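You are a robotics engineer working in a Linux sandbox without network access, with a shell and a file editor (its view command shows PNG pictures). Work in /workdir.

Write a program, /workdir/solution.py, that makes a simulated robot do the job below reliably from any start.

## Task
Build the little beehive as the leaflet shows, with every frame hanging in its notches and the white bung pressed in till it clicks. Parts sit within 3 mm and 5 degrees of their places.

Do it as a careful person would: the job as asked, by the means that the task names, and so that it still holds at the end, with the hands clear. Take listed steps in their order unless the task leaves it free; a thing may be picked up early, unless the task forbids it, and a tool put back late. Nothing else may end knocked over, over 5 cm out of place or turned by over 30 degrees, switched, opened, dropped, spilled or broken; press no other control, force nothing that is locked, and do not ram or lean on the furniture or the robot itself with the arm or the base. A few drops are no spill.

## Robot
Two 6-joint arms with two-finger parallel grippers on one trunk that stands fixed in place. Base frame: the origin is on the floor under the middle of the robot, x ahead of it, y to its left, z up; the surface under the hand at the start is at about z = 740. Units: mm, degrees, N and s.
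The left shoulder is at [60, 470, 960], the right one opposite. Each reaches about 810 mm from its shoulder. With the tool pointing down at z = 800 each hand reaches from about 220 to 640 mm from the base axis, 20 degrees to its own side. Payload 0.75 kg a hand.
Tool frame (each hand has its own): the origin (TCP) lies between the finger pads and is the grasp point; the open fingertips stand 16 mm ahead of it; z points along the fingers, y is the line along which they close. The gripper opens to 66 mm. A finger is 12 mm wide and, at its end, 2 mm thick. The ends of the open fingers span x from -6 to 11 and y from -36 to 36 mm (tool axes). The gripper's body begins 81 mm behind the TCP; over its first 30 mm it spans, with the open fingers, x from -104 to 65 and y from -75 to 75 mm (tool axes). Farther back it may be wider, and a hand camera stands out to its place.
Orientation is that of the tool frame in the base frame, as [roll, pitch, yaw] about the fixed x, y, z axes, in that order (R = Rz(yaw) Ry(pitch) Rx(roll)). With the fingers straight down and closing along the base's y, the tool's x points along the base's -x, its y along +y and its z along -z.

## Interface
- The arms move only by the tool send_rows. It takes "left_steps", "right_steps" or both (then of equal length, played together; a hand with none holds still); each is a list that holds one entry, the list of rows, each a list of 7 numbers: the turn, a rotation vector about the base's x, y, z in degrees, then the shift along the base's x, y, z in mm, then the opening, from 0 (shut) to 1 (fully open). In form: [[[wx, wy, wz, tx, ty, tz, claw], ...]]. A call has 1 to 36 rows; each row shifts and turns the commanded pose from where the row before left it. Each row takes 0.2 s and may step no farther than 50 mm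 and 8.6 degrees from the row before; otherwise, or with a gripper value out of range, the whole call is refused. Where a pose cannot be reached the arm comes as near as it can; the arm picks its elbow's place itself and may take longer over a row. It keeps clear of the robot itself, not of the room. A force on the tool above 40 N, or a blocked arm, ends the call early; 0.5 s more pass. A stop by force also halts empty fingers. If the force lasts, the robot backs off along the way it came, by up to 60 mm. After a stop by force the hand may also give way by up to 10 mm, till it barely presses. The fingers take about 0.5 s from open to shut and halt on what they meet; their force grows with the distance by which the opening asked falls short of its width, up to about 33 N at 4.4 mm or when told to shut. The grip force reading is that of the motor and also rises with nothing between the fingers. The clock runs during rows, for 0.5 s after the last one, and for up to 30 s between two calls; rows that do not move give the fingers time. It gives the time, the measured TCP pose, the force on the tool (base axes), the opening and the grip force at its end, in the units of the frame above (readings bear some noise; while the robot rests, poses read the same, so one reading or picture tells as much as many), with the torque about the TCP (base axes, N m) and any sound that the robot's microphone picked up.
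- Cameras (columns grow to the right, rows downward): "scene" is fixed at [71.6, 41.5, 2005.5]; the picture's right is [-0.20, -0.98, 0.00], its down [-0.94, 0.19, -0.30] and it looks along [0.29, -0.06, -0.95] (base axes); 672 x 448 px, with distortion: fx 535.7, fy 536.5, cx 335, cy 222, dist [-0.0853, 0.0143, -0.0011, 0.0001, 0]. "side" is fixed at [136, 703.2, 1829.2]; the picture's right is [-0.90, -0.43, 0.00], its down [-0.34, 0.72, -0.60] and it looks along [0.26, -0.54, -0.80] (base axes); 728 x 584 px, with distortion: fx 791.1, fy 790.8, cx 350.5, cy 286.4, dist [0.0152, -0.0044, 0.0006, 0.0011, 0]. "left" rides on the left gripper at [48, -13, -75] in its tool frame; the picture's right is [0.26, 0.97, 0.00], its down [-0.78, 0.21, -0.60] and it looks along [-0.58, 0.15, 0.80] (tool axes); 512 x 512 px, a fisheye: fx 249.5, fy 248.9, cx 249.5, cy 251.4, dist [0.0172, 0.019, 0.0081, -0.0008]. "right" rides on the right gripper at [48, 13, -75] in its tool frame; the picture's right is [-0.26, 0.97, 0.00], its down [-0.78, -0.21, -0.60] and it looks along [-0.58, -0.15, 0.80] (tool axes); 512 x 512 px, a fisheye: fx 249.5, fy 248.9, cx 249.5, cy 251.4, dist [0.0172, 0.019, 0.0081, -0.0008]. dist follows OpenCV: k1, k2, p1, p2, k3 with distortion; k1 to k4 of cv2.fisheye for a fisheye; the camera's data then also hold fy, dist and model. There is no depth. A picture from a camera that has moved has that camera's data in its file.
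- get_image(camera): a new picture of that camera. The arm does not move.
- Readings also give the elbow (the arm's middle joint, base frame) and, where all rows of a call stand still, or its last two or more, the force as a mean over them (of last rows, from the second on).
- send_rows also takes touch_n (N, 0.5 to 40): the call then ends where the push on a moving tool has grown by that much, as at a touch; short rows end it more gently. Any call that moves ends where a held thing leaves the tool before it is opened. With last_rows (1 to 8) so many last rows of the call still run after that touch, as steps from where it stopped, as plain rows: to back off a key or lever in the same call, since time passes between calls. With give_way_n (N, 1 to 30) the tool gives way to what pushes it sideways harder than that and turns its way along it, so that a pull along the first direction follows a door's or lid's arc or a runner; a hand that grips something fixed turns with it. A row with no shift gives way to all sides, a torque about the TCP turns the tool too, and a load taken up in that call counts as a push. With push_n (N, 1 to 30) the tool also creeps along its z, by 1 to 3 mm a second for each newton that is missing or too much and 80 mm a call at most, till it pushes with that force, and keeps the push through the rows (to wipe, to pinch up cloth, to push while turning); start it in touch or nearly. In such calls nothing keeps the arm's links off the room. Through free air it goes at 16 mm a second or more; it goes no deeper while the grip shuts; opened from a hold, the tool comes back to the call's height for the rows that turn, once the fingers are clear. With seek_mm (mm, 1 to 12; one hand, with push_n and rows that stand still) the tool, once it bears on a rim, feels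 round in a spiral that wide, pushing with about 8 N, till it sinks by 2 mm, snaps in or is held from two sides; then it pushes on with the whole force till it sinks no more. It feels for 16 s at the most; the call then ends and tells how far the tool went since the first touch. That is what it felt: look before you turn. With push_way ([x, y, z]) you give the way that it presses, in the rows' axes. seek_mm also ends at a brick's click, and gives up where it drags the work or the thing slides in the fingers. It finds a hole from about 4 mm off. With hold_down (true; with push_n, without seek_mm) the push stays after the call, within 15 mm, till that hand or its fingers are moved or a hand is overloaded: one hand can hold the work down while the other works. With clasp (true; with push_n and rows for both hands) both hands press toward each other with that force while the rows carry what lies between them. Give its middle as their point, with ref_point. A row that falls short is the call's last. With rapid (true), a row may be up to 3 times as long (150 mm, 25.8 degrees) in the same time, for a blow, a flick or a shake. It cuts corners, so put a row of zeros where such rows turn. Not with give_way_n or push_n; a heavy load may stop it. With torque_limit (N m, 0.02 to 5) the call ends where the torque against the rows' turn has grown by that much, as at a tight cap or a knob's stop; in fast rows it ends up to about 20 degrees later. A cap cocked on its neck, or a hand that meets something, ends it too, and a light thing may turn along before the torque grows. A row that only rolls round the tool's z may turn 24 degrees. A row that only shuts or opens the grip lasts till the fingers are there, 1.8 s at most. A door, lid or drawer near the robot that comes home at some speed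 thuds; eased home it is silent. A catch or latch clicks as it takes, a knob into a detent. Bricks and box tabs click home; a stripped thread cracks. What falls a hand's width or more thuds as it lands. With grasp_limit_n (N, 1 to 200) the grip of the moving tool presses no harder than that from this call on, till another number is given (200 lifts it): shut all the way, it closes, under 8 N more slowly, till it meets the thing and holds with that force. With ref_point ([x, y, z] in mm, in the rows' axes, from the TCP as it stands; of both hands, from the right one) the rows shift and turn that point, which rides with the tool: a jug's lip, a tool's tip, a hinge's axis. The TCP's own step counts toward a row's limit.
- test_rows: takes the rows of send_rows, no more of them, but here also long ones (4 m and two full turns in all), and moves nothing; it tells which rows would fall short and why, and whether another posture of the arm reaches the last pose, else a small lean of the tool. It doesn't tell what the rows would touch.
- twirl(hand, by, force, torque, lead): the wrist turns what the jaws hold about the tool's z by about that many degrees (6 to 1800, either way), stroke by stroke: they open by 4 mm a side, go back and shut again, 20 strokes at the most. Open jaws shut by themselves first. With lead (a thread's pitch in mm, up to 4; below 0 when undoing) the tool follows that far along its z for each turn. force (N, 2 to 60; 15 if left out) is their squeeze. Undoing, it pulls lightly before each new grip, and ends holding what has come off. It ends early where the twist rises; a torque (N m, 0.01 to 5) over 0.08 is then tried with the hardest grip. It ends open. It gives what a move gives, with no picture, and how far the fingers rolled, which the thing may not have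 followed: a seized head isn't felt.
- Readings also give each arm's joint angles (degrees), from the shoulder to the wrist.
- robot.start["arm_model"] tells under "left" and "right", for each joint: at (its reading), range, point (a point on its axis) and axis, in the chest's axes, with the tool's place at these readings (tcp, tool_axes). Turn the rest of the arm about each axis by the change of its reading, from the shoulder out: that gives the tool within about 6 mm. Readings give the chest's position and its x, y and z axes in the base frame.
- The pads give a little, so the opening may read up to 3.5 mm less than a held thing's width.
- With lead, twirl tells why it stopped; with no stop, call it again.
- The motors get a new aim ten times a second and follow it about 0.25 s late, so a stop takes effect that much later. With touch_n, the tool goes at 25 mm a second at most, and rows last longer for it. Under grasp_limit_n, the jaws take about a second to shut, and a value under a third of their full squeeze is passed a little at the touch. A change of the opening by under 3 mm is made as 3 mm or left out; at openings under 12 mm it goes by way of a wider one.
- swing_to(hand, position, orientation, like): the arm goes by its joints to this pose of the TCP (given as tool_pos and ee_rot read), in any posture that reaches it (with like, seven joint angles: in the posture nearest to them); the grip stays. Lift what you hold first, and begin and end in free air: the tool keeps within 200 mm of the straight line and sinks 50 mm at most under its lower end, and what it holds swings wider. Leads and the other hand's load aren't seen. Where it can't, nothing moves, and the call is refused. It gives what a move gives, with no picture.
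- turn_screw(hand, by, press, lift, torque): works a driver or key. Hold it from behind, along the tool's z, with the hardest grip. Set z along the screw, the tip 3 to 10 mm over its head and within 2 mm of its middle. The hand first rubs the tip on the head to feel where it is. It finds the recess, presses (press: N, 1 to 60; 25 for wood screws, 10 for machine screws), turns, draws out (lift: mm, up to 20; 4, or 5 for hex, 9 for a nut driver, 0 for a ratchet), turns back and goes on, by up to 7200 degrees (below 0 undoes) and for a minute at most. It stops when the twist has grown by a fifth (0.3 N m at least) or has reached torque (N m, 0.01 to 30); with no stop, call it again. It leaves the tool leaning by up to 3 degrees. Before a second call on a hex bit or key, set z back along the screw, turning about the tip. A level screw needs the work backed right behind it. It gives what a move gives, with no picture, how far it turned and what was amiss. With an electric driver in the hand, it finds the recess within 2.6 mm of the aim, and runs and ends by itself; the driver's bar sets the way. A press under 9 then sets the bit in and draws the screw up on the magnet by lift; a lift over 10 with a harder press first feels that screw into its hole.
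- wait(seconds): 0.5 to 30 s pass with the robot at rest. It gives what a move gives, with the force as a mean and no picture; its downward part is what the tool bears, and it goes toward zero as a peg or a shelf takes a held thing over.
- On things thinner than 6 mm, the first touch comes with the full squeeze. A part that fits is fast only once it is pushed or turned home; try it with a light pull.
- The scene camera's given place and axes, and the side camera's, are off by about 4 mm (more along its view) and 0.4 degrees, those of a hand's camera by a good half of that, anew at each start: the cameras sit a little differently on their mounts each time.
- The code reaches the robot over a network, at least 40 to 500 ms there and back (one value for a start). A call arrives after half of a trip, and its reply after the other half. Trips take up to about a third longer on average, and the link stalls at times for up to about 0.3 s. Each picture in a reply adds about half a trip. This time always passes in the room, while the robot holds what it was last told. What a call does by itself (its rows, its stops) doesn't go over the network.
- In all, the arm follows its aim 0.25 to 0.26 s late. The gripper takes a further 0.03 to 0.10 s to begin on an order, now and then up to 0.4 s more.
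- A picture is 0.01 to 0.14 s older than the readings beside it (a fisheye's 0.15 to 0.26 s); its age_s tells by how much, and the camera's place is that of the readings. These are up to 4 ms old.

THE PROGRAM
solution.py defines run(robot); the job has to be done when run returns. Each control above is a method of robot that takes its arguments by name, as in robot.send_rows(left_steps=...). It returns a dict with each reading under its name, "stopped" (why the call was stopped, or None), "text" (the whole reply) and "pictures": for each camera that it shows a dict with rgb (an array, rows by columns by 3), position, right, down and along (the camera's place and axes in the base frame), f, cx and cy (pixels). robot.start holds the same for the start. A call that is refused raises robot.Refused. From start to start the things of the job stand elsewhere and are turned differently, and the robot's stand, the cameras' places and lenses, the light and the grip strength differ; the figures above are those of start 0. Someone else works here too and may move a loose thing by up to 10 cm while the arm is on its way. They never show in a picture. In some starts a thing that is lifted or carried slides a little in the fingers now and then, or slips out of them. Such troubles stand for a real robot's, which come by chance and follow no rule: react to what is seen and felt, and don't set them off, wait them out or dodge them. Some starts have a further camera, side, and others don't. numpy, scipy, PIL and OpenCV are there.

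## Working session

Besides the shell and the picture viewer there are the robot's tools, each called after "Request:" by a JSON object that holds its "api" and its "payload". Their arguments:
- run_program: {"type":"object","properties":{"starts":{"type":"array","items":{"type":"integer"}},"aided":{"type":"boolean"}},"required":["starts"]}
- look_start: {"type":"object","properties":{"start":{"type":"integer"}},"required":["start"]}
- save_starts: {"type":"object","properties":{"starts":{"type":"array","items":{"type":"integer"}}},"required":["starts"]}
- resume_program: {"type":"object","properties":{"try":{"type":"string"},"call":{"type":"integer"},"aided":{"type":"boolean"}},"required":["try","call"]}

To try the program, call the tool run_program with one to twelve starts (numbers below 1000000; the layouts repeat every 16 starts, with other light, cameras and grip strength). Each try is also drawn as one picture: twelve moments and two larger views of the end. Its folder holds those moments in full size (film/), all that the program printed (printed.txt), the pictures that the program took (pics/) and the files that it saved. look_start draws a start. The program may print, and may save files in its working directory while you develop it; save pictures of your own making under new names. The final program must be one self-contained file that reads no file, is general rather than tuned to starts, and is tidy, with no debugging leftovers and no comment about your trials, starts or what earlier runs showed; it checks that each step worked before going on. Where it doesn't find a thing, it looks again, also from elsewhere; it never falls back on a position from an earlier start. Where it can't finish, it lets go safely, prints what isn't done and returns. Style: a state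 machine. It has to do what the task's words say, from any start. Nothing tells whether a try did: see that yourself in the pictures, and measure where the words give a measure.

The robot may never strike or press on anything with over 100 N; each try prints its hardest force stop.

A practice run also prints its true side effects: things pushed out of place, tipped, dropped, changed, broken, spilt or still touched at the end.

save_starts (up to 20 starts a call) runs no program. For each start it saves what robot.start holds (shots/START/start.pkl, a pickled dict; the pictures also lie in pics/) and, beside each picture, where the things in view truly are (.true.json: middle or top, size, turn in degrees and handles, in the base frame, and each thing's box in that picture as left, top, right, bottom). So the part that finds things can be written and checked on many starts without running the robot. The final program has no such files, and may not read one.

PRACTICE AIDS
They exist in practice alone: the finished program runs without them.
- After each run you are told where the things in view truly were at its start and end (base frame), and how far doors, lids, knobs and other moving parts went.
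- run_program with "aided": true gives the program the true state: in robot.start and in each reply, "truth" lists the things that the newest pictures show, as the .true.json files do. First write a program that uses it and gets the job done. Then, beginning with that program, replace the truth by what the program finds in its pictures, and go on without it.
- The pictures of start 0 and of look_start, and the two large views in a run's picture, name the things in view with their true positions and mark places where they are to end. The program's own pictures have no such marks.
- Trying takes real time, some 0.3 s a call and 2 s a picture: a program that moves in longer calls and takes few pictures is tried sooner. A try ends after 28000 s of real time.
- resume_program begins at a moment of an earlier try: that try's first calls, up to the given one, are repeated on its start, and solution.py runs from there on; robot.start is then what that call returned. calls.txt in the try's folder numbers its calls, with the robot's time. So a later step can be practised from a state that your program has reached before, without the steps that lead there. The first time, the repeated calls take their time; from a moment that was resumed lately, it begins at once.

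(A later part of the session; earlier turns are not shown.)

```bash
cd /workdir/src; cat i_bench.py
```

```text
# ---------------------------------------------------------------------------------------------------- the workbench

# Things that stand on the table, the plainest to see first, with the parts that they hold at the outset.
STANDS = {
    'leaflet': [], 'roof': [],
    'rack': [('side wall', at(0, 0, 8)), ('side wall', at(0, 52, 8)), ('end wall', at(68, -52, 8)),
             ('entrance wall', at(-68, -52, 8))],
    'cradle': [('frame', at(x, 0, 110.3)) for x in (44, 0, -44, -88)] + [('excluder', at(88, 0, 110.3))],
    'crown board': [], 'feeder': [], 'floor': [], 'block': [('gate', at(-27.5, 0, 4))], 'bung': [],
}
ON_TABLE = np.array([1, 1, 0.03, 0.02, 0.02, 0.7])
IN_STAND = np.array([0.7, 0.7, 0.3, 1.0, 0.5, 0.4])
ABOVE_ALL = POST_TOP + 14      # a hand at this height clears things even where it doesn't know of them
ARM_DRIFT = np.array([0.3, 0.3, 0.4, 0.7, 0.7, 0.7])

# A frame may have moved by about this spread, round and along these axes, from where it was or from some guesses;
# they are tried till the pictures agree well enough.
Doubt = collections.namedtuple('Doubt', 'frame spread guesses axes enough', defaults=((), np.eye(4), GOOD_MATCH))

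# How far from where it was, and how much turned, a thing is searched for, and what a find must be worth.
Search = collections.namedtuple('Search', 'distance turn least')
ANYWHERE, ROUND_ABOUT, SHIFTED = Search(np.inf, 180, 1.8), Search(150, 180, 1.8), Search(140, 60, 2.6)


def rest_pose(body):
    return at(z=TABLE_Z + 2) @ turned(y=-60) if body.kind == 'leaflet' else at(z=TABLE_Z, yaw=yaw_of(body.pose))


class Bench:
    """The robot, what it believes about the table, and its ways of looking and of getting about."""

    def __init__(self, robot):
        self.robot, self.belief, self.rng = robot, Belief(), np.random.default_rng(0)
        trunk = Frame(self.belief, None, np.eye(4), (11, 7, 1, 0.01, 0.01, 0.3))
        self.arms = [Arm(robot, trunk, side) for side in SHOULDER]
        self.fixed_cameras = [name for name in ('scene', 'side') if name in robot.start['pictures']]
        self.cameras = {arm.side: arm.camera for arm in self.arms}
        for name in self.fixed_cameras:
            given = Picture.given_pose(robot.start['pictures'][name])
            self.cameras[name] = Camera(self.belief, None, given, (4, 4, 7, 0.35, 0.35, 0.35))
        self.bodies = []
        for kind, parts in STANDS.items():
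            stand = Body(self.belief, kind)
            self.bodies += [stand] + [Body(self.belief, part, stand, T, IN_STAND) for part, T in parts]
        self.hive = self.body('floor')
        self.table = table_outline(Picture(robot.start['pictures']['scene'], self.cameras['scene']))
        self.doubtful, self.hole_votes = [], 0

    def body(self, kind):
        return next(body for body in self.bodies if body.kind == kind)

    def other(self, arm):
        return self.arms[arm is self.arms[0]]

    def nearest_arm(self, spot):
        return min(self.arms, key=lambda arm: norm(arm.shoulder.pose[:3, 3] - spot))

    def roots(self):
        return [body for body in self.bodies if body.parent is None]

    def group(self, root):
        return [body for body in self.bodies if body.rides_on(root)]

    def besides(self, *roots):
        return [body for body in self.bodies if body.found and not any(map(body.rides_on, roots))]

    def obstacles(self, *roots):
        return placed(self.besides(*roots)) + [(shape_of(kind), np.eye(4)) for kind in ('table', 'trunk')]

    # ------------------------------------------------------------------------------------------------ looking

    def picture(self, name):
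        shot = self.robot.get_image(camera=name)['pictures'][name]
        for arm in self.arms:
            if arm.side == name:
                arm.read(Picture.given_pose(shot) @ inverse(CAMERA_MOUNT[name]))
        dev_snap(self, 'm')  # DEV
        return self.mask_hands(Picture(shot, self.cameras[name]))

    def mask_hands(self, picture):
        for arm in self.arms:
            if arm.camera is picture.camera:
                picture.reveal_beside(apply(inverse(arm.camera.pose), self.other(arm).spine()), 90)
                for side, cuts in itertools.product((-1, 1), zip(FINGER_CUTS[1:], FINGER_CUTS[2:])):
                    corners = [(x, side * (arm.width / 2 + y), z)
                               for z, *spans in cuts for x in spans[:2] for y in spans[2:]]
                    picture.hide(apply(inverse(arm.camera.local), corners))
        return picture

    def match(self, *pictures):
        """Matches pictures one after the other; each body keeps its tally over all of them."""
        bodies, tallies = self.besides(), []
        standing = self.besides(self.body('leaflet'), *(arm.tool for arm in self.arms))
        for picture in pictures:
            Sighting(picture, bodies).match_bodies(self.rng)
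            self.orient_crown(picture)
            picture.camera.shown, picture.camera.match = shown(standing), agreement(standing)
            tallies.append([(body.shown, body.match) for body in bodies])
        for body, (counts, matches) in zip(bodies, np.transpose(tallies, (1, 2, 0))):
            body.shown, body.match = counts.sum(), counts @ matches / max(counts.sum(), 1)

    def orient_crown(self, picture):
        """The crown board's ends look alike but for the hole, so each picture votes on where that is."""
        crown, eye = self.body('crown board'), inverse(picture.camera.pose)
        if crown.parent or crown.match < GOOD_MATCH:
            return
        patch = np.array(list(itertools.product(np.arange(-14, 15, 2) + HOLE_X, range(-14, 15, 2), [5.8])))
        points = apply(eye @ crown.pose, np.vstack([patch, patch * (-1, 1, 1)]))
        depths = cast(unit(points), placed(self.besides(crown), eye))[0]
        if picture.shows(points).all() and (depths > norm(points, axis=1)).all():
            pixels = np.float32(picture.project(points).reshape(2, -1, 2))
            logs = cv2.remap(picture.logs, pixels, None, cv2.INTER_LINEAR)
            with_hole, without = norm(tones(logs).std(1) * (1, 3, 3), axis=1)
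            self.hole_votes += np.log(with_hole / without) * picture.focal[0] / norm(points[0])
            if self.hole_votes < 0:
                crown.put(None, crown.local @ turned(z=180), 4 * ON_TABLE)
            self.hole_votes = 0.8 * abs(self.hole_votes)

    def look(self, eyes, *doubts):
        """Matches new pictures of some hands' cameras. Where they don't agree, the doubts are tried one by one."""
        pictures = [self.picture(arm.side) for arm in eyes]
        for arm, picture in zip(eyes, pictures):
            if not arm.camera.checked and arm.width > FULL_OPENING - 0.5:
                arm.camera.checked = Sighting(picture, [arm.tool]).match_fingers(self.rng)
        before = self.belief.save()
        self.match(*pictures)
        tests = [(doubt, self.group(doubt.frame)) for doubt in doubts]
        drifts = [(Doubt(arm.joints, ARM_DRIFT, [np.eye(4)] * 3), [arm.camera])
                  for arm in eyes if arm.camera.match < GOOD_MATCH]
        for doubt, judged in sorted(drifts + tests, key=lambda test: test[0].frame.parent is not None):
            before = self.rematch(pictures, before, doubt, judged)
        for arm in eyes:
            arm.calibrated |= arm.camera.match > GOOD_MATCH and arm.camera.shown > 150
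            if not arm.calibrated:
                self.belief.restore(before)
        dev_match(self, *pictures)  # DEV
        return pictures[-1]

    def rematch(self, pictures, before, doubt, judged):
        """Matches pictures anew from each guess till the judged things agree. Gives the belief that led to the best."""
        best = agreement(judged), before, self.belief.save()
        for number, guess in enumerate([np.eye(4), *doubt.guesses]):
            if best[0] > doubt.enough + 0.15 * (number == 0) or shown(judged) < 20:
                break
            self.belief.restore(before)
            doubt.frame.local = doubt.frame.local @ doubt.axes @ guess @ inverse(doubt.axes)
            doubt.frame.loosen(doubt.spread, doubt.axes)
            start = self.belief.save()
            self.match(*(pictures if number % 2 else pictures[::-1]))
            luck = (1 + 2 * bool(number)) / max(shown(judged), 1)
            if agreement(judged) - luck > max(best[0] + 0.06, GOOD_MATCH - 0.05):
                best = agreement(judged), start, self.belief.save()
            self.belief.restore(best[2])
        return best[1]

    def agreement(self, root):
        return agreement(self.group(root))

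    def sees(self, root):
        return any(agreement(bodies) > GOOD_MATCH + 2 / max(shown(bodies), 1) for bodies in ([root], self.group(root)))

    def find(self, picture, roots, search=ANYWHERE):
        """Searches a picture for things that stand on the table, and gives those that it found."""
        finder, found = Finder(picture, self.table, self.rng), []
        finder.leave_out(self.besides(*roots))
        for root in roots:
            rest, group, saved, trials = rest_pose(root), self.group(root), self.belief.save(), []
            turn = 30 if root.kind == 'leaflet' else search.turn        # a leaflet faces its reader
            results = finder.find(placed(group, rest @ inverse(root.pose)), root.pose[:2, 3], search.distance, turn)
            results = dev_find(root, results)  # DEV
            for score, shift in results:
                root.put(None, shift @ rest, 4 * ON_TABLE)
                root.loosen(np.r_[np.ptp(root.shape.bounds, axis=0)[:2] / 25, 0, 0, 0, 0])
                Sighting(picture, group).match_bodies(self.rng)
                trials.append((score + 3 * self.agreement(root), root.local))
                self.belief.restore(saved)
            worth, place = max(trials, key=lambda trial: trial[0], default=(0, None))
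            if worth > search.least:
                root.put(None, place, 4 * ON_TABLE)
                finder.leave_out(group)
                found.append(root)
                for body in group:
                    body.found, root.fallen = True, False
        self.match(picture)
        dev_match(self, picture)  # DEV
        return found

    def locate(self, root):
        """Looks for a thing from ever more places, till a hand's camera has confirmed it."""
        def confirmed(side=(0, 0)):
            picture = self.inspect(self.nearest_arm(root.pose[:3, 3]), root, side)
            return self.sees(root) or self.find(picture, [root], ROUND_ABOUT) and self.sees(root)

        last = root.pose
        if self.trace(root) if root.fallen else root.found and confirmed():
            return
        for name in self.fixed_cameras:
            self.park_both()
            if self.find(self.picture(name), [root]) and (confirmed(unit(self.rng.normal(size=2))) or confirmed()):
                return
        for y, x in itertools.product((0, 250, -250, -500), (380, 600)):
            arm = self.nearest_arm((x, y, TABLE_Z))
            self.post(arm, self.view_of(arm, np.array([x, y, TABLE_Z + 100]), root))
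            if self.find(self.look([arm]), [root]) and confirmed():
                return
        root.local, root.fallen = last, any(seat.kind == root.kind for seat in LEAFLET)
        raise Lost(f'the {root.kind} is nowhere to be seen')

    def trace(self, part):
        """Searches round where a fallen part was, with one more view each time, till it is clear how it lies."""
        part.found, finder = False, FallFinder(part, self.besides(part), self.rng)
        self.park_both()
        for picture in map(self.picture, self.fixed_cameras):
            self.match(picture)
            finder.clues.append(Clues(picture, finder.others, self.table))
        part.local = finder.by_colour()[0]
        for number, bearing in enumerate((90, -90, 0, 45, -45, 120, -120)):
            spot = (part.pose @ part.shape.centre)[:3, 3]
            side = apply(turned(z=bearing), unit(self.nearest_arm(spot).shoulder.pose[:3, 3] - spot))
            arm = self.nearest_arm(spot + 150 * side)
            self.post(arm, self.view_of(arm, spot, part, side=2 * side[:2], nearest=150 + int(part.shape.size / 4)))
            for body in self.besides(self.hive):
                knocked = clearance(spot[None], placed([body]), 100) < 100
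                body.loosen(3 * knocked * (IN_STAND if body.parent else ON_TABLE))
            finder.clues.append(Clues(self.look([arm]), finder.others, self.table))
            match = finder.settle() if number else 0
            dev_trace(self, finder, match)  # DEV
            if number > 1 and match > 0.76 - 0.03 * number:
                part.found = True
                self.note_rest(part)
                break
        return part.found

    def note_rest(self, part):
        """A fallen part may stand on the table like any other, or rest on the hive and ride with it."""
        if max(apart(part.pose, flat(part.pose, TABLE_Z))) < 2.5:
            part.put(None, flat(part.pose, TABLE_Z), ON_TABLE)
            part.fallen = False
        elif margin_in(outline(self.hive.shape, self.hive.pose), apply(part.pose, part.shape.edge)[:, :2], 2).any():
            part.hand_to(self.hive)

    def confirm(self, arm, body, least=GOOD_MATCH - 0.05):
        """Makes sure, from where the hand is, that a thing is still in its place."""
        saved, before, root = self.belief.save(), body.pose, body.root
        doubts = [Doubt(root, 5 * ON_TABLE)]
        root.loosen(2 * ON_TABLE)
        if body is not root:
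            body.loosen(0.5 * IN_STAND)
            doubts.append(Doubt(body, 4 * IN_STAND, [turned(x=-7.5), turned(x=7.5), at(-12), at(12)]))
        self.look([arm], *doubts)
        if max(self.agreement(root), body.match) < least or root.shown > 50 and root.match < least - 0.1:
            self.belief.restore(saved)
            self.doubtful.append(root)
            raise Setback(f'the {body.kind} is not where it was')
        distance, angle = apart(before, body.pose)
        if distance > 12 or angle > 6 and body.kind != 'bung':
            raise Setback(f'the {body.kind} has moved')

    def view_of(self, arm, spot, root, keep_from=(), side=(0, 0), nearest=150, lowest=ABOVE_ALL):
        """A tool pose from which the arm's camera sees a spot on a thing, if it can from a side (a level direction)."""
        toward = spot[:2] - arm.shoulder.pose[:2, 3]
        bearing = np.degrees(np.arctan2(toward[1], toward[0]))
        views = []
        for swing, tilt, distance in itertools.product(range(-75, 76, 15), (15, 30, 42, 54), range(nearest, 450, 30)):
            T = at(yaw=bearing + swing) @ turned(y=180 - tilt)
            T[:3, 3] = spot - apply(T, CAMERA_MOUNT[arm.side][:3, 3] + distance * unit(np.array([-0.2, 0, 1])))
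            askew = unit(T[:2, 2]) @ side
            views.append((distance / 100 + abs(tilt - 45) / 40 + askew + 0.5 * effort(arm.posture(T)), T))
        hands = [(shape_of('hand'), T) for T in (self.other(arm).tool.pose, *keep_from)]
        things, screens = self.obstacles(arm.tool), placed(self.besides(root, *(each.tool for each in self.arms)))
        sights, best = spot + np.array(list(itertools.product((-30, 0, 30), (-30, 0, 30), [0]))), (np.inf, None)
        for cost, T in sorted(views, key=lambda view: view[0]):
            if cost >= best[0]:
                break
            points, eye = apply(T, hand_skin(FULL_OPENING)), apply(T, CAMERA_MOUNT[arm.side][:3, 3])
            if points[:, 2].min() < TABLE_Z + lowest:
                continue
            depth = cast(unit(sights - eye), [(shape, pose(-eye) @ S) for shape, S in screens])[0]
            cost += 4 * np.mean(depth < norm(sights - eye, axis=1))
            if (cost < best[0] and clearance(points, things, 40) >= 40 and clearance(points, hands, 55) >= 55
                    and (not self.other(arm).load or self.route(arm, T) is not None)):
                best = cost, T
        if best[1] is None:
            raise Setback(f'the {arm.side} hand finds no place to look from')
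        return best[1]

    # ------------------------------------------------------------------------------------------------ getting about

    def route(self, arm, goal, margin=22):
        """Postures that lift the hand and its load, cross over everything and come down on the goal; else None."""
        start, points = arm.tool.pose, hand_skin(round(max(arm.opening, arm.width)))
        if arm.load:
            points = np.vstack([points, apply(arm.load.local, skin(arm.load.kind, 20))])
        other = self.other(arm).tool
        things = placed(self.besides(arm.tool, other))
        hand = [(shape_of('hand'), other.pose)] + placed(self.group(other))
        berth = clearance(apply(start, points), hand, margin + 18) - 5
        inward = unit((arm.shoulder.pose - start)[:2, 3])
        for retreat, height in itertools.product((0, 90), (ABOVE_ALL, 165, 205, 250, 135, 30)):
            A, B = (arm.within_reach(at(z=max(0, TABLE_Z + height - apply(T, points)[:, 2].min())) @ T)
                    for T in (start, goal))
            back = at(*retreat * inward) @ A
            for crossing in arm.crossings(back, B):
                up, down = arm.line(A, spacing=35), arm.line(goal, start=B, spacing=30)
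                path = np.vstack([up, arm.line(back, start=A, spacing=35)[:-1], crossing[1:], down])
                path[:, 4] = np.minimum(path[:, 4], max(122, arm.joints.reading[4], path[-1, 4]))     # the load may tip
                if strain(path).max() < max(1.15, strain(path[0]) + 0.1) and abs(np.diff(path, axis=0)).max() < 25:
                    swept = np.array([apply(arm.pose_at(q), points) for q in path])
                    if (all(clearance(moment, things, margin) >= margin for moment in swept[len(up) - 1:-len(down)])
                            and all(clearance(moment, hand, berth) >= berth for moment in swept)):
                        return path
        return None

    def go(self, arm, goal, margins=(22, 10)):
        """Takes the roomiest route to a goal. False if none is free."""
        for margin in margins:
            path = self.route(arm, goal, margin)
            if path is not None:
                arm.follow(path)
                return True
        return False

    def travel(self, arm, goal):
        """Goes to a goal, and parks the other hand first if that is in the way."""
        if not self.go(arm, goal, [22]):
            if not self.other(arm).load:
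                self.park(self.other(arm))
            if not self.go(arm, goal):
                raise Setback(f'the {arm.side} hand finds no free way')

    def is_parked(self, arm):
        return abs(arm.joints.reading - arm.parked).max() < 6

    def park(self, arm):
        """Parks a hand, and the other one first if that is empty and in the way."""
        def parks(each):
            return self.is_parked(each) or self.go(each, each.pose_at(each.parked))

        if not (parks(arm) or not self.other(arm).load and parks(self.other(arm)) and parks(arm)):
            raise Setback(f'the {arm.side} hand finds no free way out')

    def park_both(self):
        for arm in self.arms:
            self.park(arm)

    def post(self, arm, goal):
        arm.opening = FULL_OPENING
        self.travel(arm, goal)

    def inspect(self, arm, body, side=(0, 0), doubts=()):
        corners = np.vstack([apply(part.pose, part.shape.corners) for part in self.group(body)])
        self.post(arm, self.view_of(arm, (corners.min(0) + corners.max(0)) / 2, body.root, side=side))
        return self.look([arm], *doubts)
```

```bash
cd /workdir/src; cat k_job.py
```

```text
# ---------------------------------------------------------------------------------------------------- the job

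MEETING_ROOM = (330, -100, TABLE_Z + 270), (520, 100, TABLE_Z + 360)


class Job(Hands):
    """The state machine. Each state is a method that returns the next one."""
    PATIENCE = 12

    def __init__(self, robot):
        super().__init__(robot)
        self.fitted, self.failures, self.setbacks = {}, collections.Counter(), 0
        self.resume, self.carries, self.presses = self.survey, 0, 0
        self.routes = self.part = self.way = self.ways = self.seat = self.base = self.eyes = self.last_held = None

    def run(self):
        state = self.survey
        while state:
            dev_state(self, state)  # DEV
            try:
                state = state()
            except (Setback, self.robot.Refused) as trouble:
                print('Setback:', trouble)
                dev_trouble(self, trouble)  # DEV
                self.setbacks += self.PATIENCE // 2 if isinstance(trouble, Lost) else 1
                state = self.recover if self.setbacks < 2 * self.PATIENCE else None
        missing = [seat.kind for seat in LEAFLET if seat not in self.fitted]
        print('Not fitted: ' + ', '.join(missing) if missing else 'The hive is built.')

    # ------------------------------------------------------------------------------------------------ deciding

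    def survey(self):
        """Finds everything from above."""
        for arm in self.arms:
            if not arm.camera.checked:
                picture = Picture(self.robot.start['pictures'][arm.side], arm.camera)
                arm.camera.checked = Sighting(picture, [arm.tool]).match_fingers(self.rng)
            arm.swing(arm.parked)
        for name in self.fixed_cameras:
            picture = self.picture(name)
            if name == 'scene':
                self.table = table_outline(picture)
            self.find(picture, [root for root in self.roots() if not root.found])
        return self.calibrate

    def calibrate(self):
        """Learns from near views how far the arms are from their readings, and confirms each thing."""
        unsure = [root for root in self.roots() if root.kind != 'leaflet']
        for arm in self.arms:
            marks, views = [root for root in self.roots() if root.found and root.kind not in ('leaflet', 'bung')], 0
            marks.sort(key=lambda root: (root is not self.hive) * apart(root.pose, arm.shoulder.pose)[0])
            for mark in marks:
                if views < 2:
                    self.inspect(arm, mark)
                    views += arm.calibrated
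                    unsure = [root for root in unsure if not views or root.shown < 60 or self.agreement(root) < 0.65]
            if not arm.calibrated:
                raise Lost(f"the {arm.side} hand's camera doesn't recognise the kit")
            self.review()
        for root in sorted(unsure, key=lambda root: (not root.found, root.pose[1, 3])):
            if root.shown < 60 or self.agreement(root) < 0.65:
                self.locate(root)
        return self.choose

    def review(self):
        """Finds again whatever is no longer where it was."""
        self.doubtful = [root for root in self.doubtful if not root.parent]
        if self.doubtful:
            self.park_both()
        picture = self.picture('scene')
        for root in self.roots():
            root.loosen(0.5 * ON_TABLE)
        self.match(picture)
        dev_match(self, picture)  # DEV
        gone = [root for root in self.roots()
                if root in self.doubtful or root.shown and self.agreement(root) < 0.3 and root.kind != 'leaflet']
        if gone:
            self.doubtful += [root for root in self.find(picture, gone, SHIFTED) if root not in self.doubtful]
        while self.doubtful and all(arm.calibrated for arm in self.arms):
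            self.locate(self.doubtful[-1])
            self.doubtful.pop()

    def steps_ahead(self):
        """The open seats in the leaflet's order, each with the handiest part that is left for it."""
        steps, taken = [], []
        for seat in LEAFLET[len(self.fitted):]:
            parts = [body for body in self.bodies
                     if body.kind == seat.kind and body not in (*self.fitted.values(), *taken)]
            taken.append(min(parts, key=lambda part: (part.root is not self.hive, part.local[1, 3], -part.local[0, 3])
                             if part.kind == 'side wall' else (part.root is not self.hive, -part.local[0, 3])))
            steps.append(Step(self.arms, seat, taken[-1], self.obstacles(self.hive, *taken), self.failures))
        return steps

    def table_map(self, *without):
        return TableMap(placed(self.besides(*without)), self.table)

    def choose(self):
        """Plans where the hive must stand for each part, and picks what to do first."""
        self.resume = self.choose
        if len(self.fitted) == len(LEAFLET) or self.setbacks >= self.PATIENCE:
            return self.finish
        self.review()
        steps, stand = self.steps_ahead(), stand_of(self.hive.pose)
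        self.part = steps[0].part
        if steps[0].too_far:
            return self.draw_near
        total, self.routes = HiveRoutes(self.table_map(self.hive), stand).plan(steps)
        small = [root for root in self.roots() if root.kind in ('feeder', 'bung')]
        if small and total > 6:
            cheaper, routes = HiveRoutes(self.table_map(self.hive, *small), stand).plan(steps)
            if cheaper + 5 < total:
                self.routes = routes
                for self.part in small:
                    room = TableMap(placed([self.part]), WHOLE_AREA).room(routes[0], HiveRoutes.HALF)
                    if len(routes[0]) > 1 and room.min() < 6:
                        return self.set_aside
        dev_plan(self, total, steps)  # DEV
        if len(self.routes[0]) > 1:
            return self.slide_hive
        self.part, self.seat, self.base = steps[0].part, steps[0].seat, self.hive
        return self.begin(steps[0].free_ways(self.hive.pose))

    def begin(self, ways):
        """Sets out on the first of some ways. If that has the part handed over, the others are kept in reserve."""
        self.way = next(ways, None)
        if not self.way:
            raise Lost(f'no hand can bring the {self.part.kind} to its place')
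        if not self.way.pick.pinch:
            return self.take
        self.ways = [way for way in (self.way, *ways) if way.arm is self.way.arm]
        return self.pick_up

    # ------------------------------------------------------------------------------------------------ making room

    def slide_hive(self):
        self.setbacks += 0.5
        route = self.routes[0]
        route[1:-1] = (route[:-2] + 2 * route[1:-1] + route[2:]) / 4
        self.slide(self.hive, grips_of('floor'), np.array([hive_at(stand) for stand in route]))
        return self.choose

    def draw_near(self):
        """Hooks a part that is too far away to be lifted, and draws it toward the arm."""
        part = self.part
        if part.parent or part.fallen:
            raise Lost(f'no hand can get hold of the {part.kind}')
        self.setbacks += 0.5
        toward = unit((self.nearest_arm(part.pose[:3, 3]).shoulder.pose - part.pose)[:2, 3])
        path = np.array([at(*distance * toward) @ part.pose for distance in range(0, 111, 10)])
        stands = np.c_[path[:, :2, 3], np.full(len(path), yaw_of(part.pose))]
        room = self.table_map(part).room(stands, part.shape.bounds[1, :2])
        self.slide(part, hooks_of(part.kind), path[:max(np.r_[room < min(room[0], 8), True].argmax(), 3)])
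        return self.choose

    def set_aside(self):
        """Picks a handy spot, off all the hive's routes, for a small part that is in their way."""
        part, obstacles = self.part, self.obstacles(self.part)
        swept = [(self.hive.shape, hive_at(stand)) for stand in np.vstack(self.routes)]
        spots = np.array(list(itertools.product(range(230, 760, 15), range(-600, 500, 15), range(0, 360, 30))), float)
        room = TableMap(placed(self.besides(part)) + swept, self.table).room(spots, part.shape.bounds[1, :2])
        roomiest = np.argsort(self.rng.random(len(room)) * 5 - np.minimum(room, 45))[:1500]
        places, room = np.array([at(x, y, TABLE_Z, yaw) for x, y, yaw in spots[roomiest]]), room[roomiest]
        options = []
        for arm, picks in zip(self.arms, picks_of(self.arms, part, obstacles, self.failures)):
            efforts = {grip: effort(arm.posture(places @ grip.tool)) for grip in grips_of(part.kind)}
            unhandy = 2 * np.minimum(list(efforts.values()), 2).mean(0) + (30 / np.clip(room, 1, 60)) ** 2
            for grip, pick in picks.items():
                costs = grip.cost + pick.cost + self.failures[arm, grip] + efforts[grip] + unhandy
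                options += [Way(arm, grip, pick, places[i], 0, costs[i]) for i in np.argsort(costs)[:30]]
        self.seat, self.base = Seat(part.kind, np.eye(4), [0], [in_air(20, 3)]), None
        return self.begin(way for way in sorted(options, key=lambda way: way.cost)
                          if way.cost < 30 and way.grip.room(way.place, obstacles, 16) > 5)

    # ------------------------------------------------------------------------------------------------ fitting a part

    def pick_up(self):
        """Lifts a fallen part with the other hand, by whatever bit of it can be pinched."""
        giver, part = self.other(self.way.arm), self.part
        self.grasp(giver, part, self.way.pick.pinch)
        self.resume = self.hold_out
        for height in (10, 25, 50):
            self.watch([giver], part, 3)
            giver.rise(height)
        return self.hold_out

    def hold_out(self):
        """Holds the part out between the arms, turned so that the fitting hand can take it by its handle."""
        taker, giver, part = self.way.arm, self.other(self.way.arm), self.part
        if not giver.holds():
            raise Setback(f'the {part.kind} has slipped out')
        self.watch([giver], part, 3)
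        self.park(taker)
        spots = self.rng.uniform(*MEETING_ROOM, (6000, 3))
        turns = Rotation.from_quat(self.rng.normal(size=(len(spots), 4))).as_rotvec(degrees=True)
        poses = np.array(list(map(pose, spots, turns))) @ inverse(part.shape.centre)
        tightness = grips_beside(Grip(inverse(part.local), giver.grip.width), part.kind)
        holding, options = effort(giver.posture(poses @ inverse(part.local))) - poses[:, 2, 2] / 4, []
        for way in self.ways:
            costs = holding + sum(effort(taker.posture(poses @ at(z=z) @ way.grip.tool)) for z in (0, 2 * HOVER))
            costs += way.cost - way.pick.cost + tightness.get(way.grip, np.inf) + self.failures[taker, way.grip]
            options.append((costs.min(), way, poses[costs.argmin()]))
        cost, self.way, meeting = min(options, key=lambda option: option[0])
        if cost == np.inf:
            raise Lost(f'the {part.kind} is held so that it cannot be handed over')
        self.travel(giver, meeting @ inverse(part.local))
        self.post(taker, meeting @ at(z=2 * HOVER) @ self.way.grip.tool)
        if not self.watch([taker, giver], part, 3):
            raise Setback(f'the {part.kind} has shifted in the fingers')
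        return self.take

    def take(self):
        arm, giver, part = self.way.arm, self.other(self.way.arm), self.part
        self.grasp(arm, part, self.way.grip, self.way.pick.lean)
        lift = part.lifted(part.pose, 22) @ inverse(part.pose)
        part.fallen, self.resume, self.carries, self.presses = False, self.carry, 0, 0
        if giver.load:
            giver.load, giver.way_out = None, -giver.tool.pose[:3, 2]
            self.let_go(giver)
            self.park(giver)
        self.watch([arm], part, 2)
        arm.guide(part.local, lift @ part.pose)
        return self.carry

    def swivel(self):
        return turn_of(self.part.local @ self.way.grip.tool)[1]

    def is_badly_held(self):
        """Whether a part for the hive has slid or swivelled so far in the fingers that it must be taken anew."""
        if self.base is not self.hive:
            return False
        grip = Grip(inverse(self.part.local), self.way.grip.width)
        return (grip.room(self.aim(*self.stations()[-1]), self.obstacles(self.part), 0) < -4
                or abs(self.swivel()) > 10 and self.setbacks < self.PATIENCE / 2)

    def is_push_fit(self):
        return self.part.kind == 'bung' and self.base is self.hive

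    def base_pose(self):
        """The pose of what the seat belongs to, shifted by the play of the parts that guide into it."""
        guides = [(part.local @ inverse(seat.poses[0]), seat)
                  for seat, part in self.fitted.items() if seat.kind == self.seat.guide]
        if not guides:
            return self.base.pose if self.base else np.eye(4)
        spots = np.array([self.seat.poses[0][:3, 3] + (0, seat.poses[0][1, 3], 0) for _, seat in guides])
        shifts = np.array([apply(T, spot) for (T, _), spot in zip(guides, spots)]) - spots
        yaw = -np.degrees(shifts[:, 0] @ spots[:, 1] / (spots[:, 1] @ spots[:, 1] + 1e-9))
        return self.base.pose @ at(*(spots + shifts).mean(0)[:2], 0, yaw) @ at(*-spots.mean(0)[:2])

    def stations(self):
        """The way down for the part as it now lies in the hand, as far as the gripper has room."""
        arm, part, seat = self.way.arm, self.part, self.seat
        grip, base = Grip(inverse(part.local), self.way.grip.width), self.base_pose()
        slides = np.linspace(self.way.slide, max(seat.most_slide, self.way.slide), 5)
        roomy = (z for z in slides if grip.room(base @ at(z=z) @ self.way.place, self.obstacles(part), 4) > 0)
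        slide = 4.5 if self.is_push_fit() else next(roomy, slides[-1])
        return min((seat.stations(self.way.place, slide, side) for side in (1, -1)),
                   key=lambda stations: max(strain(arm.posture(base @ T @ grip.tool)) for _, T in stations))

    def drooping(self, T, free):
        """A pose for the held part, with the swivel that it has in the fingers; in free air it is no lower for that."""
        pad, corners = inverse(self.part.local) @ PAD, self.part.shape.corners
        swivelled = T @ pad @ turned(y=self.swivel()) @ inverse(pad)
        return at(z=free * (apply(T, corners)[:, 2].min() - apply(swivelled, corners)[:, 2].min())) @ swivelled

    def aim(self, station, T):
        """The part's pose at a station. It may droop over the table or the rack, which right it as it comes down."""
        T = self.base_pose() @ T
        return self.drooping(T, station.free) if self.base in (None, self.body('rack')) else T

    def carry(self):
        """Brings the part over its place, and the other hand's camera beside it."""
        arm, part = self.way.arm, self.part
        if not arm.holds():
            raise Setback(f'the {part.kind} has slipped out')
        self.carries += 1
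        self.watch([arm], part, 2)
        if self.carries > 2 and self.base is self.hive or self.carries > 1 and self.is_badly_held():
            return self.put_back
        tools = [self.aim(station, T) @ inverse(part.local) for station, T in self.stations()]
        self.travel(arm, arm.within_reach(at(z=10) @ tools[0]))
        height, nearest = WATCHING.get(part.kind, (POST_TOP, 150)) if self.base is self.hive else (50, 180)
        spot = np.r_[(self.base_pose() @ self.way.place)[:2, 3], TABLE_Z + height]
        side = -self.hive.pose[:2, 0] if part.kind == 'gate' else (self.carries > 1) * self.rng.normal(size=2)
        self.eyes = self.post_watcher(arm, spot, tools, side, nearest)
        arm.tool.loosen(2 * arm.WOBBLE)
        self.hive.loosen(ON_TABLE)
        saved = self.belief.save()
        self.watch(self.eyes, part, 3, thorough=self.carries > 1)
        if self.base and self.base.shown > 50 and not self.sees(self.base):
            self.belief.restore(saved)
            for name in (self.eyes[0].side, *self.fixed_cameras):
                if self.find(self.picture(name), [self.base], SHIFTED):
                    break
            raise Setback(f'the {self.base.kind} is not where it was')
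        return self.insert

    def insert(self):
        """Lowers the part from station to station; where it snags, it is lifted and lowered anew."""
        arm, part = self.way.arm, self.part
        for attempt in range(4):
            if self.is_badly_held():
                raise Setback(f'the {part.kind} has shifted too far in the fingers')
            nudge = at(*self.rng.uniform(-0.7, 0.7, 2) * min(self.carries, 2) * (attempt + self.carries > 2))
            if all(self.steer(self.eyes, lambda: self.aim(station, nudge @ T), station)
                   for station, T in self.stations()):
                if self.is_push_fit():
                    arm.push(part.local, self.base_pose() @ self.way.place)
                return self.release
        raise Setback(f'the {part.kind} does not go in')

    def put_back(self):
        """Heads for where the part came from, or for a like place that is free, so that it can be taken anew.
        Where the hand reaches none, the part is tried again as it is held."""
        arm, part, (base, home), rack = self.way.arm, self.part, self.part.home, self.body('rack')
        slots = [T for kind, T in STANDS[base.kind] if kind == part.kind
                 and all(apart(other.local, T)[0] > 20 for other in self.group(base))] if base else []
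        self.carries = 0
        for lean, slot in itertools.product((0, -6, 6) if base is rack else (0,), [home, *slots]):
            place = slot @ turned(x=lean)
            T = base.pose @ place if base else place
            T = self.drooping(T, False) if base in (None, rack) else T
            if strain(arm.posture(T @ inverse(part.local))) < 1.1:
                depth = base.shape.bounds[1, 2] - apply(slot, part.shape.bounds[0])[2] if base else 0
                approach = [in_air(depth + 16, 2), in_air(depth + 5, 0.8), Station(depth + 4, 2.5)]
                self.seat, self.base = Seat(part.kind, place, [0], approach), base
                self.way = self.way._replace(place=place, slide=1)
                break
        return self.carry

    def release(self):
        self.way.arm.load, self.resume, self.last_held = None, self.check, self.part.pose
        self.part.hand_to(self.base)
        place = inverse(self.base.pose) @ self.base_pose() @ self.way.place if self.base else self.way.place
        try:
            self.let_go(self.way.arm)
        finally:
            self.part.put(self.base, place, play_of(self.part) if self.base else 2 * ON_TABLE)
        return self.check

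    def press(self):
        """Presses the bung home and flat with the shut fingertips."""
        arm, bung = self.way.arm, self.part
        self.presses += 1
        self.post(arm, arm.within_reach(at(z=HOVER) @ self.hive.pose @ self.way.place @ self.way.grip.tool))
        self.look([arm])
        top = pose(apply(bung.pose, (0, 0, bung.shape.bounds[1, 2])))
        tips = inverse(arm.tool.pose) @ pose(apply(arm.tool.pose, FINGERTIP + (4, 0, 0)))
        arm.open_to(0)
        arm.guide(tips, at(z=12) @ top)
        arm.guide(tips, at(z=3) @ top)
        arm.push(tips, at(z=-2) @ top, least=23)
        arm.relax()
        arm.rise(45)
        bung.loosen((1, 1, 3, 2, 2, 0))
        return self.check

    def doubt_about(self, part):
        """Where else a part may be that has left the hand: caught too high in the hive, or farther along its stand."""
        if part.parent is None:
            return Doubt(part, 6 * ON_TABLE)
        if part.parent is self.hive:
            return Doubt(part, 2.5 * play_of(part), [at(z=z) for z in (8, 18, 28, 38)])
        others = placed([body for body in self.besides(part) if body.parent is part.parent])
        shifts = [at(x) for x in sorted(range(-72, 73, 12), key=abs)]
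        free = [T for T in shifts if clearance(apply(part.pose @ T, skin(part.kind)), others) > 1]
        return Doubt(part, 4 * IN_STAND, free, enough=SURE_MATCH)

    def check(self):
        """Looks whether the part sits in its place now that the hand has left it."""
        part = self.part
        self.hive.loosen(ON_TABLE)
        self.way.arm.open_to(FULL_OPENING)
        best = 0
        if self.base in (self.hive, None):
            self.look(self.eyes, Doubt(self.hive, 4 * ON_TABLE), self.doubt_about(part))
            best = part.match
        for eye in self.arms:
            if best < GOOD_MATCH:
                self.inspect(eye, part, -part.pose[:2, 1] if part.kind == 'gate' else (0, 0), [self.doubt_about(part)])
                best = max(best, part.match)
        if best < (POOR_MATCH + GOOD_MATCH) / 2:
            return self.seek
        distance, angle = apart(part.local, self.way.place)
        dev_check(self, part)  # DEV
        if self.is_push_fit() and distance < 8 and self.presses < (1 if self.way.arm.clicks else 3):
            return self.press
        self.resume = self.choose
        if self.base is self.hive:
            clicked_in = self.is_push_fit() and self.way.arm.clicks
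            could_be_truer = abs((part.local - self.way.place)[1, 3]) > 1.9 and self.setbacks < 2 and not clicked_in
            if distance > (5 if clicked_in else 2.6) or angle > (7 if clicked_in else 4) or could_be_truer:
                raise Setback(f'the {part.kind} sits {distance:.1f} mm and {angle:.1f} degrees off')
            self.fitted[self.seat], self.setbacks = part, 0
            self.failures.clear()
        return self.choose

    # ------------------------------------------------------------------------------------------------ setbacks and end

    def recover(self):
        """Gets the hands into free air, and goes on from there."""
        for arm in self.arms:
            if arm.load:
                arm.open_to(0)
                if not arm.holds():
                    arm.load.hand_to(None)
                    arm.load, self.resume = None, self.follow_fall
            if arm.load:
                arm.rise(max(TABLE_Z + 160 - apply(arm.load.pose, arm.load.shape.corners)[:, 2].min(), 5))
            elif not self.is_parked(arm):
                self.let_go(arm)
            if not arm.command_known:
                arm.swing(arm.joints.reading)
            arm.joints.loosen(ARM_DRIFT / 2)
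        return self.resume if self.setbacks < self.PATIENCE else self.finish

    def follow_fall(self):
        """A part that left the hand right over its seat is looked for there, and any other first in its stand."""
        (base, place), self.last_held = self.part.home, self.part.pose
        if self.base and norm((self.base.pose @ self.way.place - self.part.pose)[:2, 3]) < 20:
            base, place = self.base, self.way.place
        if not base:
            return self.seek
        self.part.put(base, place, play_of(self.part))
        self.base, self.way = base, self.way._replace(place=place)
        self.eyes, self.resume = [self.way.arm], self.check
        return self.check

    def seek(self):
        """Searches the table for a part that has got away."""
        self.resume, self.part.fallen = self.seek, True
        self.part.put(None, self.last_held, 5 * ON_TABLE)
        self.locate(self.part)
        return self.choose

    def finish(self):
        """Sets down whatever is still held, and takes the hands clear."""
        for arm in self.arms:
            if arm.load:
                hand, obstacles = apply(arm.tool.pose, hand_skin(round(arm.width))), self.obstacles(arm.tool)
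                points = np.vstack([apply(arm.load.pose, skin(arm.load.kind)), hand])
                arm.rise(next(z for z in itertools.count(0, -2) if clearance(points + (0, 0, z), obstacles) < 2))
                arm.load.hand_to(None)
                self.let_go(arm)
        self.park_both()
        return None


def run(robot):
    Job(robot).run()
```

```bash
cd /workdir/dev; rm -rf bak/src_wip2; cp -r ../src bak/src_wip2; cat tail.py; echo ------; cat drops.py; echo -----; cat rs; echo ----; cat ed.py
```

```text
# ---- development aids
import pickle,time,os,traceback
LOG=open('log.txt','w');REC=[None]
np.set_printoptions(suppress=True,linewidth=200,precision=1,floatmode='fixed')
def log(*a): print('%d t%.0f'%(REC[0].n,REC[0].t),*[round(float(x),2) if isinstance(x,(float,np.floating)) else x for x in a],file=LOG,flush=True)
TRUE={'hive floor':('floor',(-20,0,69)),'notched side wall':('side wall',(0,0,50)),'end wall':('end wall',(0,0,50)),'entrance wall':('entrance wall',(0,-4,50)),'wax frame':('frame',(0,0,-42.5)),'queen excluder':('excluder',(0,0,-49)),'candy feeder':('feeder',(0,0,42)),'entrance gate':('gate',(0,-10,26)),'crown board':('crown board',(0,0,11)),'hive roof':('roof',(0,0,28)),'feed hole bung':('bung',(0,0,10)),'small parts block':('block',(0,0,13)),'slotted board':('rack',(0,0,10)),'frame cradle':('cradle',(0,0,51))}
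class Rec:
    def __init__(s,robot):
        s.robot=robot;s.start=robot.start;s.Refused=robot.Refused;s.n=0;s.t=0;s.truth=robot.start.get('truth');s.f=open('rec.pkl','wb');pickle.dump(('start',{},robot.start),s.f);REC[0]=s
    def __getattr__(s,name):
        def call(**kw):
            try: r=getattr(s.robot,name)(**kw)
            except s.Refused as e:
                log('REFUSED',name,e);pickle.dump((name,kw,str(e)),s.f);s.n+=1;raise
            s.n+=1;s.t=r.get('time',s.t);s.truth=r.get('truth',s.truth);pickle.dump((name,kw,r),s.f);s.f.flush()
            odd={k:v for k,v in r.items() if v and not k.startswith(('left_','right_','chest','left joints','right joints')) and k not in ('time','text','truth','pictures','stops so far')}
            if odd: log('   >>',odd)
            return r
        return call
def true_poses(kind):
    return [(at(*t['centre'],t['yaw'])@pose(-np.array(TRUE[t['name']][1])),t) for t in REC[0].truth or [] if TRUE.get(t['name'],[0])[0]==kind]
def dev_true(body):
    c=true_poses(body.kind);h=true_poses('floor')
    if not c or not h: return ''
    T,t=min(c,key=lambda v:norm((v[0]-body.pose)[:3,3]))
    if body.kind=='floor': return f"TRUE {t['centre']} {t['yaw']} tilt {t['tilt']}"
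    m=TRUE[t['name']][1];return f"T-B {apply(inverse(h[0][0])@T,m)-apply(inverse(JOB[0].hive.pose)@body.pose,m)} tilt {t['tilt']}"
def tw(T): return np.r_[T[:3,3],turn_of(T)]
def dev_find(root,results):
    c=true_poses(root.kind) or [(T@inverse(L),t) for k,L in STANDS.get(root.kind,[])[-1:] for T,t in true_poses(k)]
    if c and results:
        d=tw(inverse(c[0][0])@max(results,key=lambda r:r[0])[1]@rest_pose(root));d[5]=0 if root.kind=='bung' else wrap(2*d[5])/2 if root.kind in('roof','feeder','crown board') else d[5]
        if norm(d[:2])>28 or abs(d[5])>14:
            log('BADFIND',root.kind,[round(float(r[0]),2) for r in results],d)
    return results
def dev_match(bench,*pictures):
    log('  look',' '.join(f'{k}{v.match:.1f}' for p in pictures for k,v in bench.cameras.items() if v is p.camera).replace('0.','.'),' '.join(f'{b.kind[:3]}{b.match:.1f}'.replace('0.','.') for b in bench.besides() if b.shown))
class Pk(pickle.Pickler):
    def persistent_id(s,o):
        if isinstance(o,type) and o.__name__ in globals() and globals()[o.__name__] is o: return ('class',o.__name__)
        if isinstance(o,Shape): return ('shape',[k for k in MODELS if shape_of(k) is o][0])
        if isinstance(o,Seat) and o in LEAFLET: return ('seat',LEAFLET.index(o))
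        if o is REC[0]: return ('robot',0)
def dev_snap(J,tag):
    f=f'{tag}{REC[0].n:04d}.pkl'
    if isinstance(REC[0],Rec) and not os.path.exists(f): Pk(open(f,'wb')).dump(J)
STOP=[14];NTR=[0]
JOB=[0]
def dev_state(J,state):
    JOB[0]=J;dev_snap(J,state.__name__)
    w=J.way
    log('==',state.__name__,J.part and J.part.kind,f'{w.arm.side} grip {w.grip.tool[:3,3]} tilt {np.degrees(np.arccos(-w.grip.tool[2,2])):.0f} lean {w.pick.lean} slide {w.slide} cost {w.cost:.1f}' if state.__name__=='take' else '')
def dev_trouble(J,t):
    log('TROUBLE',t);NTR[0]+=1
    if NTR[0]>=STOP[0]: raise RuntimeError('enough')
def dev_plan(J,total,steps): log('plan %.0f'%total,stand_of(J.hive.pose),' '.join('%s->(%.0f,%.0f,%.0f)'%(s.seat.kind[:3],*r[-1]) for s,r in zip(steps,J.routes) if len(r)>1))
def dev_steer(J,arm,goal):
    p=arm.load
    if p: log('  steer z%.0f'%(goal[2,3]-TABLE_Z-J.way.place[2,3]%TABLE_Z),'miss',tw(inverse(goal)@p.pose),'hand',tw(inverse(PAD)@p.local@J.way.grip.tool@PAD)[[0,2,4]],'Fz',arm.force[2],dev_true(p))
    else: log('  press',(arm.tool.pose@PAD-goal@PAD)[:3,3],arm.force,dev_true(J.part))
def dev_slide(J,arm,body,grip,goal): log('  slide miss',tw(inverse(goal)@body.pose)[[0,1,5]],'grip',tw(inverse(body.pose@pose((grip.tool@PAD)[:3,3]))@arm.tool.pose@inverse(grip.tool)@pose((grip.tool@PAD)[:3,3])),'w',arm.width,'F',arm.force,'agree',J.agreement(body))
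WEIGHS=[]
def dev_weigh(F,*a): WEIGHS.append(a)
def dev_trace(J,F,m):
    p=F.part;log('TRACE',p.kind,m,(p.pose@p.shape.centre)[:3,3],'z',p.pose[:3,2],'yaw %.0f tilt %.0f'%(yaw_of(p.pose),np.degrees(np.arccos(p.pose[2,2]))),[(t['centre'],t['yaw'],t['tilt']) for T,t in true_poses(p.kind) if t['tilt']>1 or p.kind!='frame'])
def dev_check(J,p): log('CHECK',p.kind,tw(inverse(J.way.place)@p.local),dev_true(p))
class Up(pickle.Unpickler):
    def persistent_load(s,p): return {'class':lambda n:globals()[n],'shape':shape_of,'seat':LEAFLET.__getitem__,'robot':lambda _:REC[0]}[p[0]](p[1])
def resumed(robot):
    import glob
    R=Rec(robot);t=robot.start.get('time',0)
    if not t and 'scene' in robot.start.get('pictures',{}) and 'left' in robot.start['pictures']: return Job(R)
    key=lambda r:[np.round(p['position'],0).tolist() for p in r.get('pictures',{}).values()]
    f=open('/workdir/dev/resume.txt').read().split()[0]
    J=Up(open('/workdir/runs/'+f+'.pkl','rb')).load();R.n=int(f[-4:]);state=getattr(J,f.split('/')[1][:-4])
    log('RESUMED',f);exec(open('/workdir/dev/resume.txt').read().partition('\n')[2])
    orig=Job.survey
    def survey(s): Job.survey=orig;return state
    Job.survey=survey
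    return J
def run(robot):
    try: resumed(robot).run()
    except Exception: log(traceback.format_exc())
    log('END cpu',time.process_time())
------

# ---- data on how parts land
def choose(J):
    g=np.random.default_rng(int(abs(J.robot.start['left_tool_pos'][0])*10)+int(J.robot.start['pictures']['scene']['rgb'].sum()%1000))
    J.review();steps=J.steps_ahead();total,routes=HiveRoutes(J.table_map(J.hive),stand_of(J.hive.pose)).plan(steps)
    for i in (12,g.choice([5,11]),4,g.choice([6,7,8,9,10]),g.choice([0,1,2,3])):
        st=steps[i];H=hive_at(routes[i][-1]);way=st.best(H)[1]
        if way is None or st.too_far: continue
        try:
            J.part,J.seat,J.base,J.way=st.part,st.seat,J.hive,way;arm=way.arm;part=st.part
            J.take();J.watch([arm],part,2)
            path=J.route(arm,arm.within_reach(H@at(z=st.seat.approach[0].height+10)@way.place@way.grip.tool),10)
            k=int(g.integers(3,12));send=arm.send
            def cut(rows):
                rows=[[*map(float,r),0. if n<min(k,len(rows)-4) else min(arm.width+10,66)/66] for n,r in enumerate(rows)][:k+3]
                arm.note(arm.robot.send_rows(**{arm.side+'_steps':[rows]}))
            arm.send=cut;arm.follow(path);del arm.send
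            arm.opening=arm.width;part.hand_to(None);arm.load=None;part.found=False;arm.swing(arm.joints.reading)
            spot=np.r_[apply(part.pose,part.shape.bounds.mean(0))[:2],TABLE_Z+40]
            J.park_both();ns=[]
            for name in J.fixed_cameras: J.match(J.picture(name));ns.append(REC[0].n)
            tr=[t for T,t in true_poses(part.kind)]
            across=np.cross(unit(spot-arm.shoulder.pose[:3,3]),(0,0,1))[:2]
            for side in (1,-1):
                J.post(arm,J.view_of(arm,spot,part,side=side*across,nearest=210));J.look([arm]);ns.append(REC[0].n)
                tr+=[t for T,t in true_poses(part.kind)]
            others=[apply(b.pose,b.shape.bounds.mean(0)) for b in J.besides() if b.kind==part.kind]
            t=max(tr,key=lambda t:min([norm(o-t['centre']) for o in others],default=0),default=None)
            log('DROP',repr(dict(kind=part.kind,index=J.bodies.index(part),k=k,ns=ns,spot=spot.round().tolist(),true=t and (t['centre'],t['yaw'],t['tilt']))))
        except Setback as e:
            log('TROUBLE',e);J.recover()
            if any(a.load for a in J.arms): return None
    return None
Job.choose=choose
-----
#!/bin/bash
# rs run/tagNNNN [parts]
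cat > /workdir/dev/resume.txt <<E
$1
def choose(s,_c=Job.choose,_n=len(J.fitted)+${2:-1}): return _c(s) if len(s.fitted)<_n else None
Job.choose=choose
E
----
import glob
def sub(a,b):
    fs=[f for f in glob.glob('/workdir/src/*.py')+['/workdir/dev/tail.py'] if a in open(f).read()]
    assert len(fs)==1,(a,fs);s=open(fs[0]).read();assert s.count(a)==1,(a,s.count(a));open(fs[0],'w').write(s.replace(a,b))
def cut(a,b,new):
    fs=[f for f in glob.glob('/workdir/src/*.py')+['/workdir/dev/tail.py'] if a in open(f).read()]
    assert len(fs)==1,(a,fs);s=open(fs[0]).read();assert s.count(a)==1,(a,s.count(a));i=s.index(a);j=s.index(b,i+1) if b else len(s);open(fs[0],'w').write(s[:i]+new+s[j:])
```

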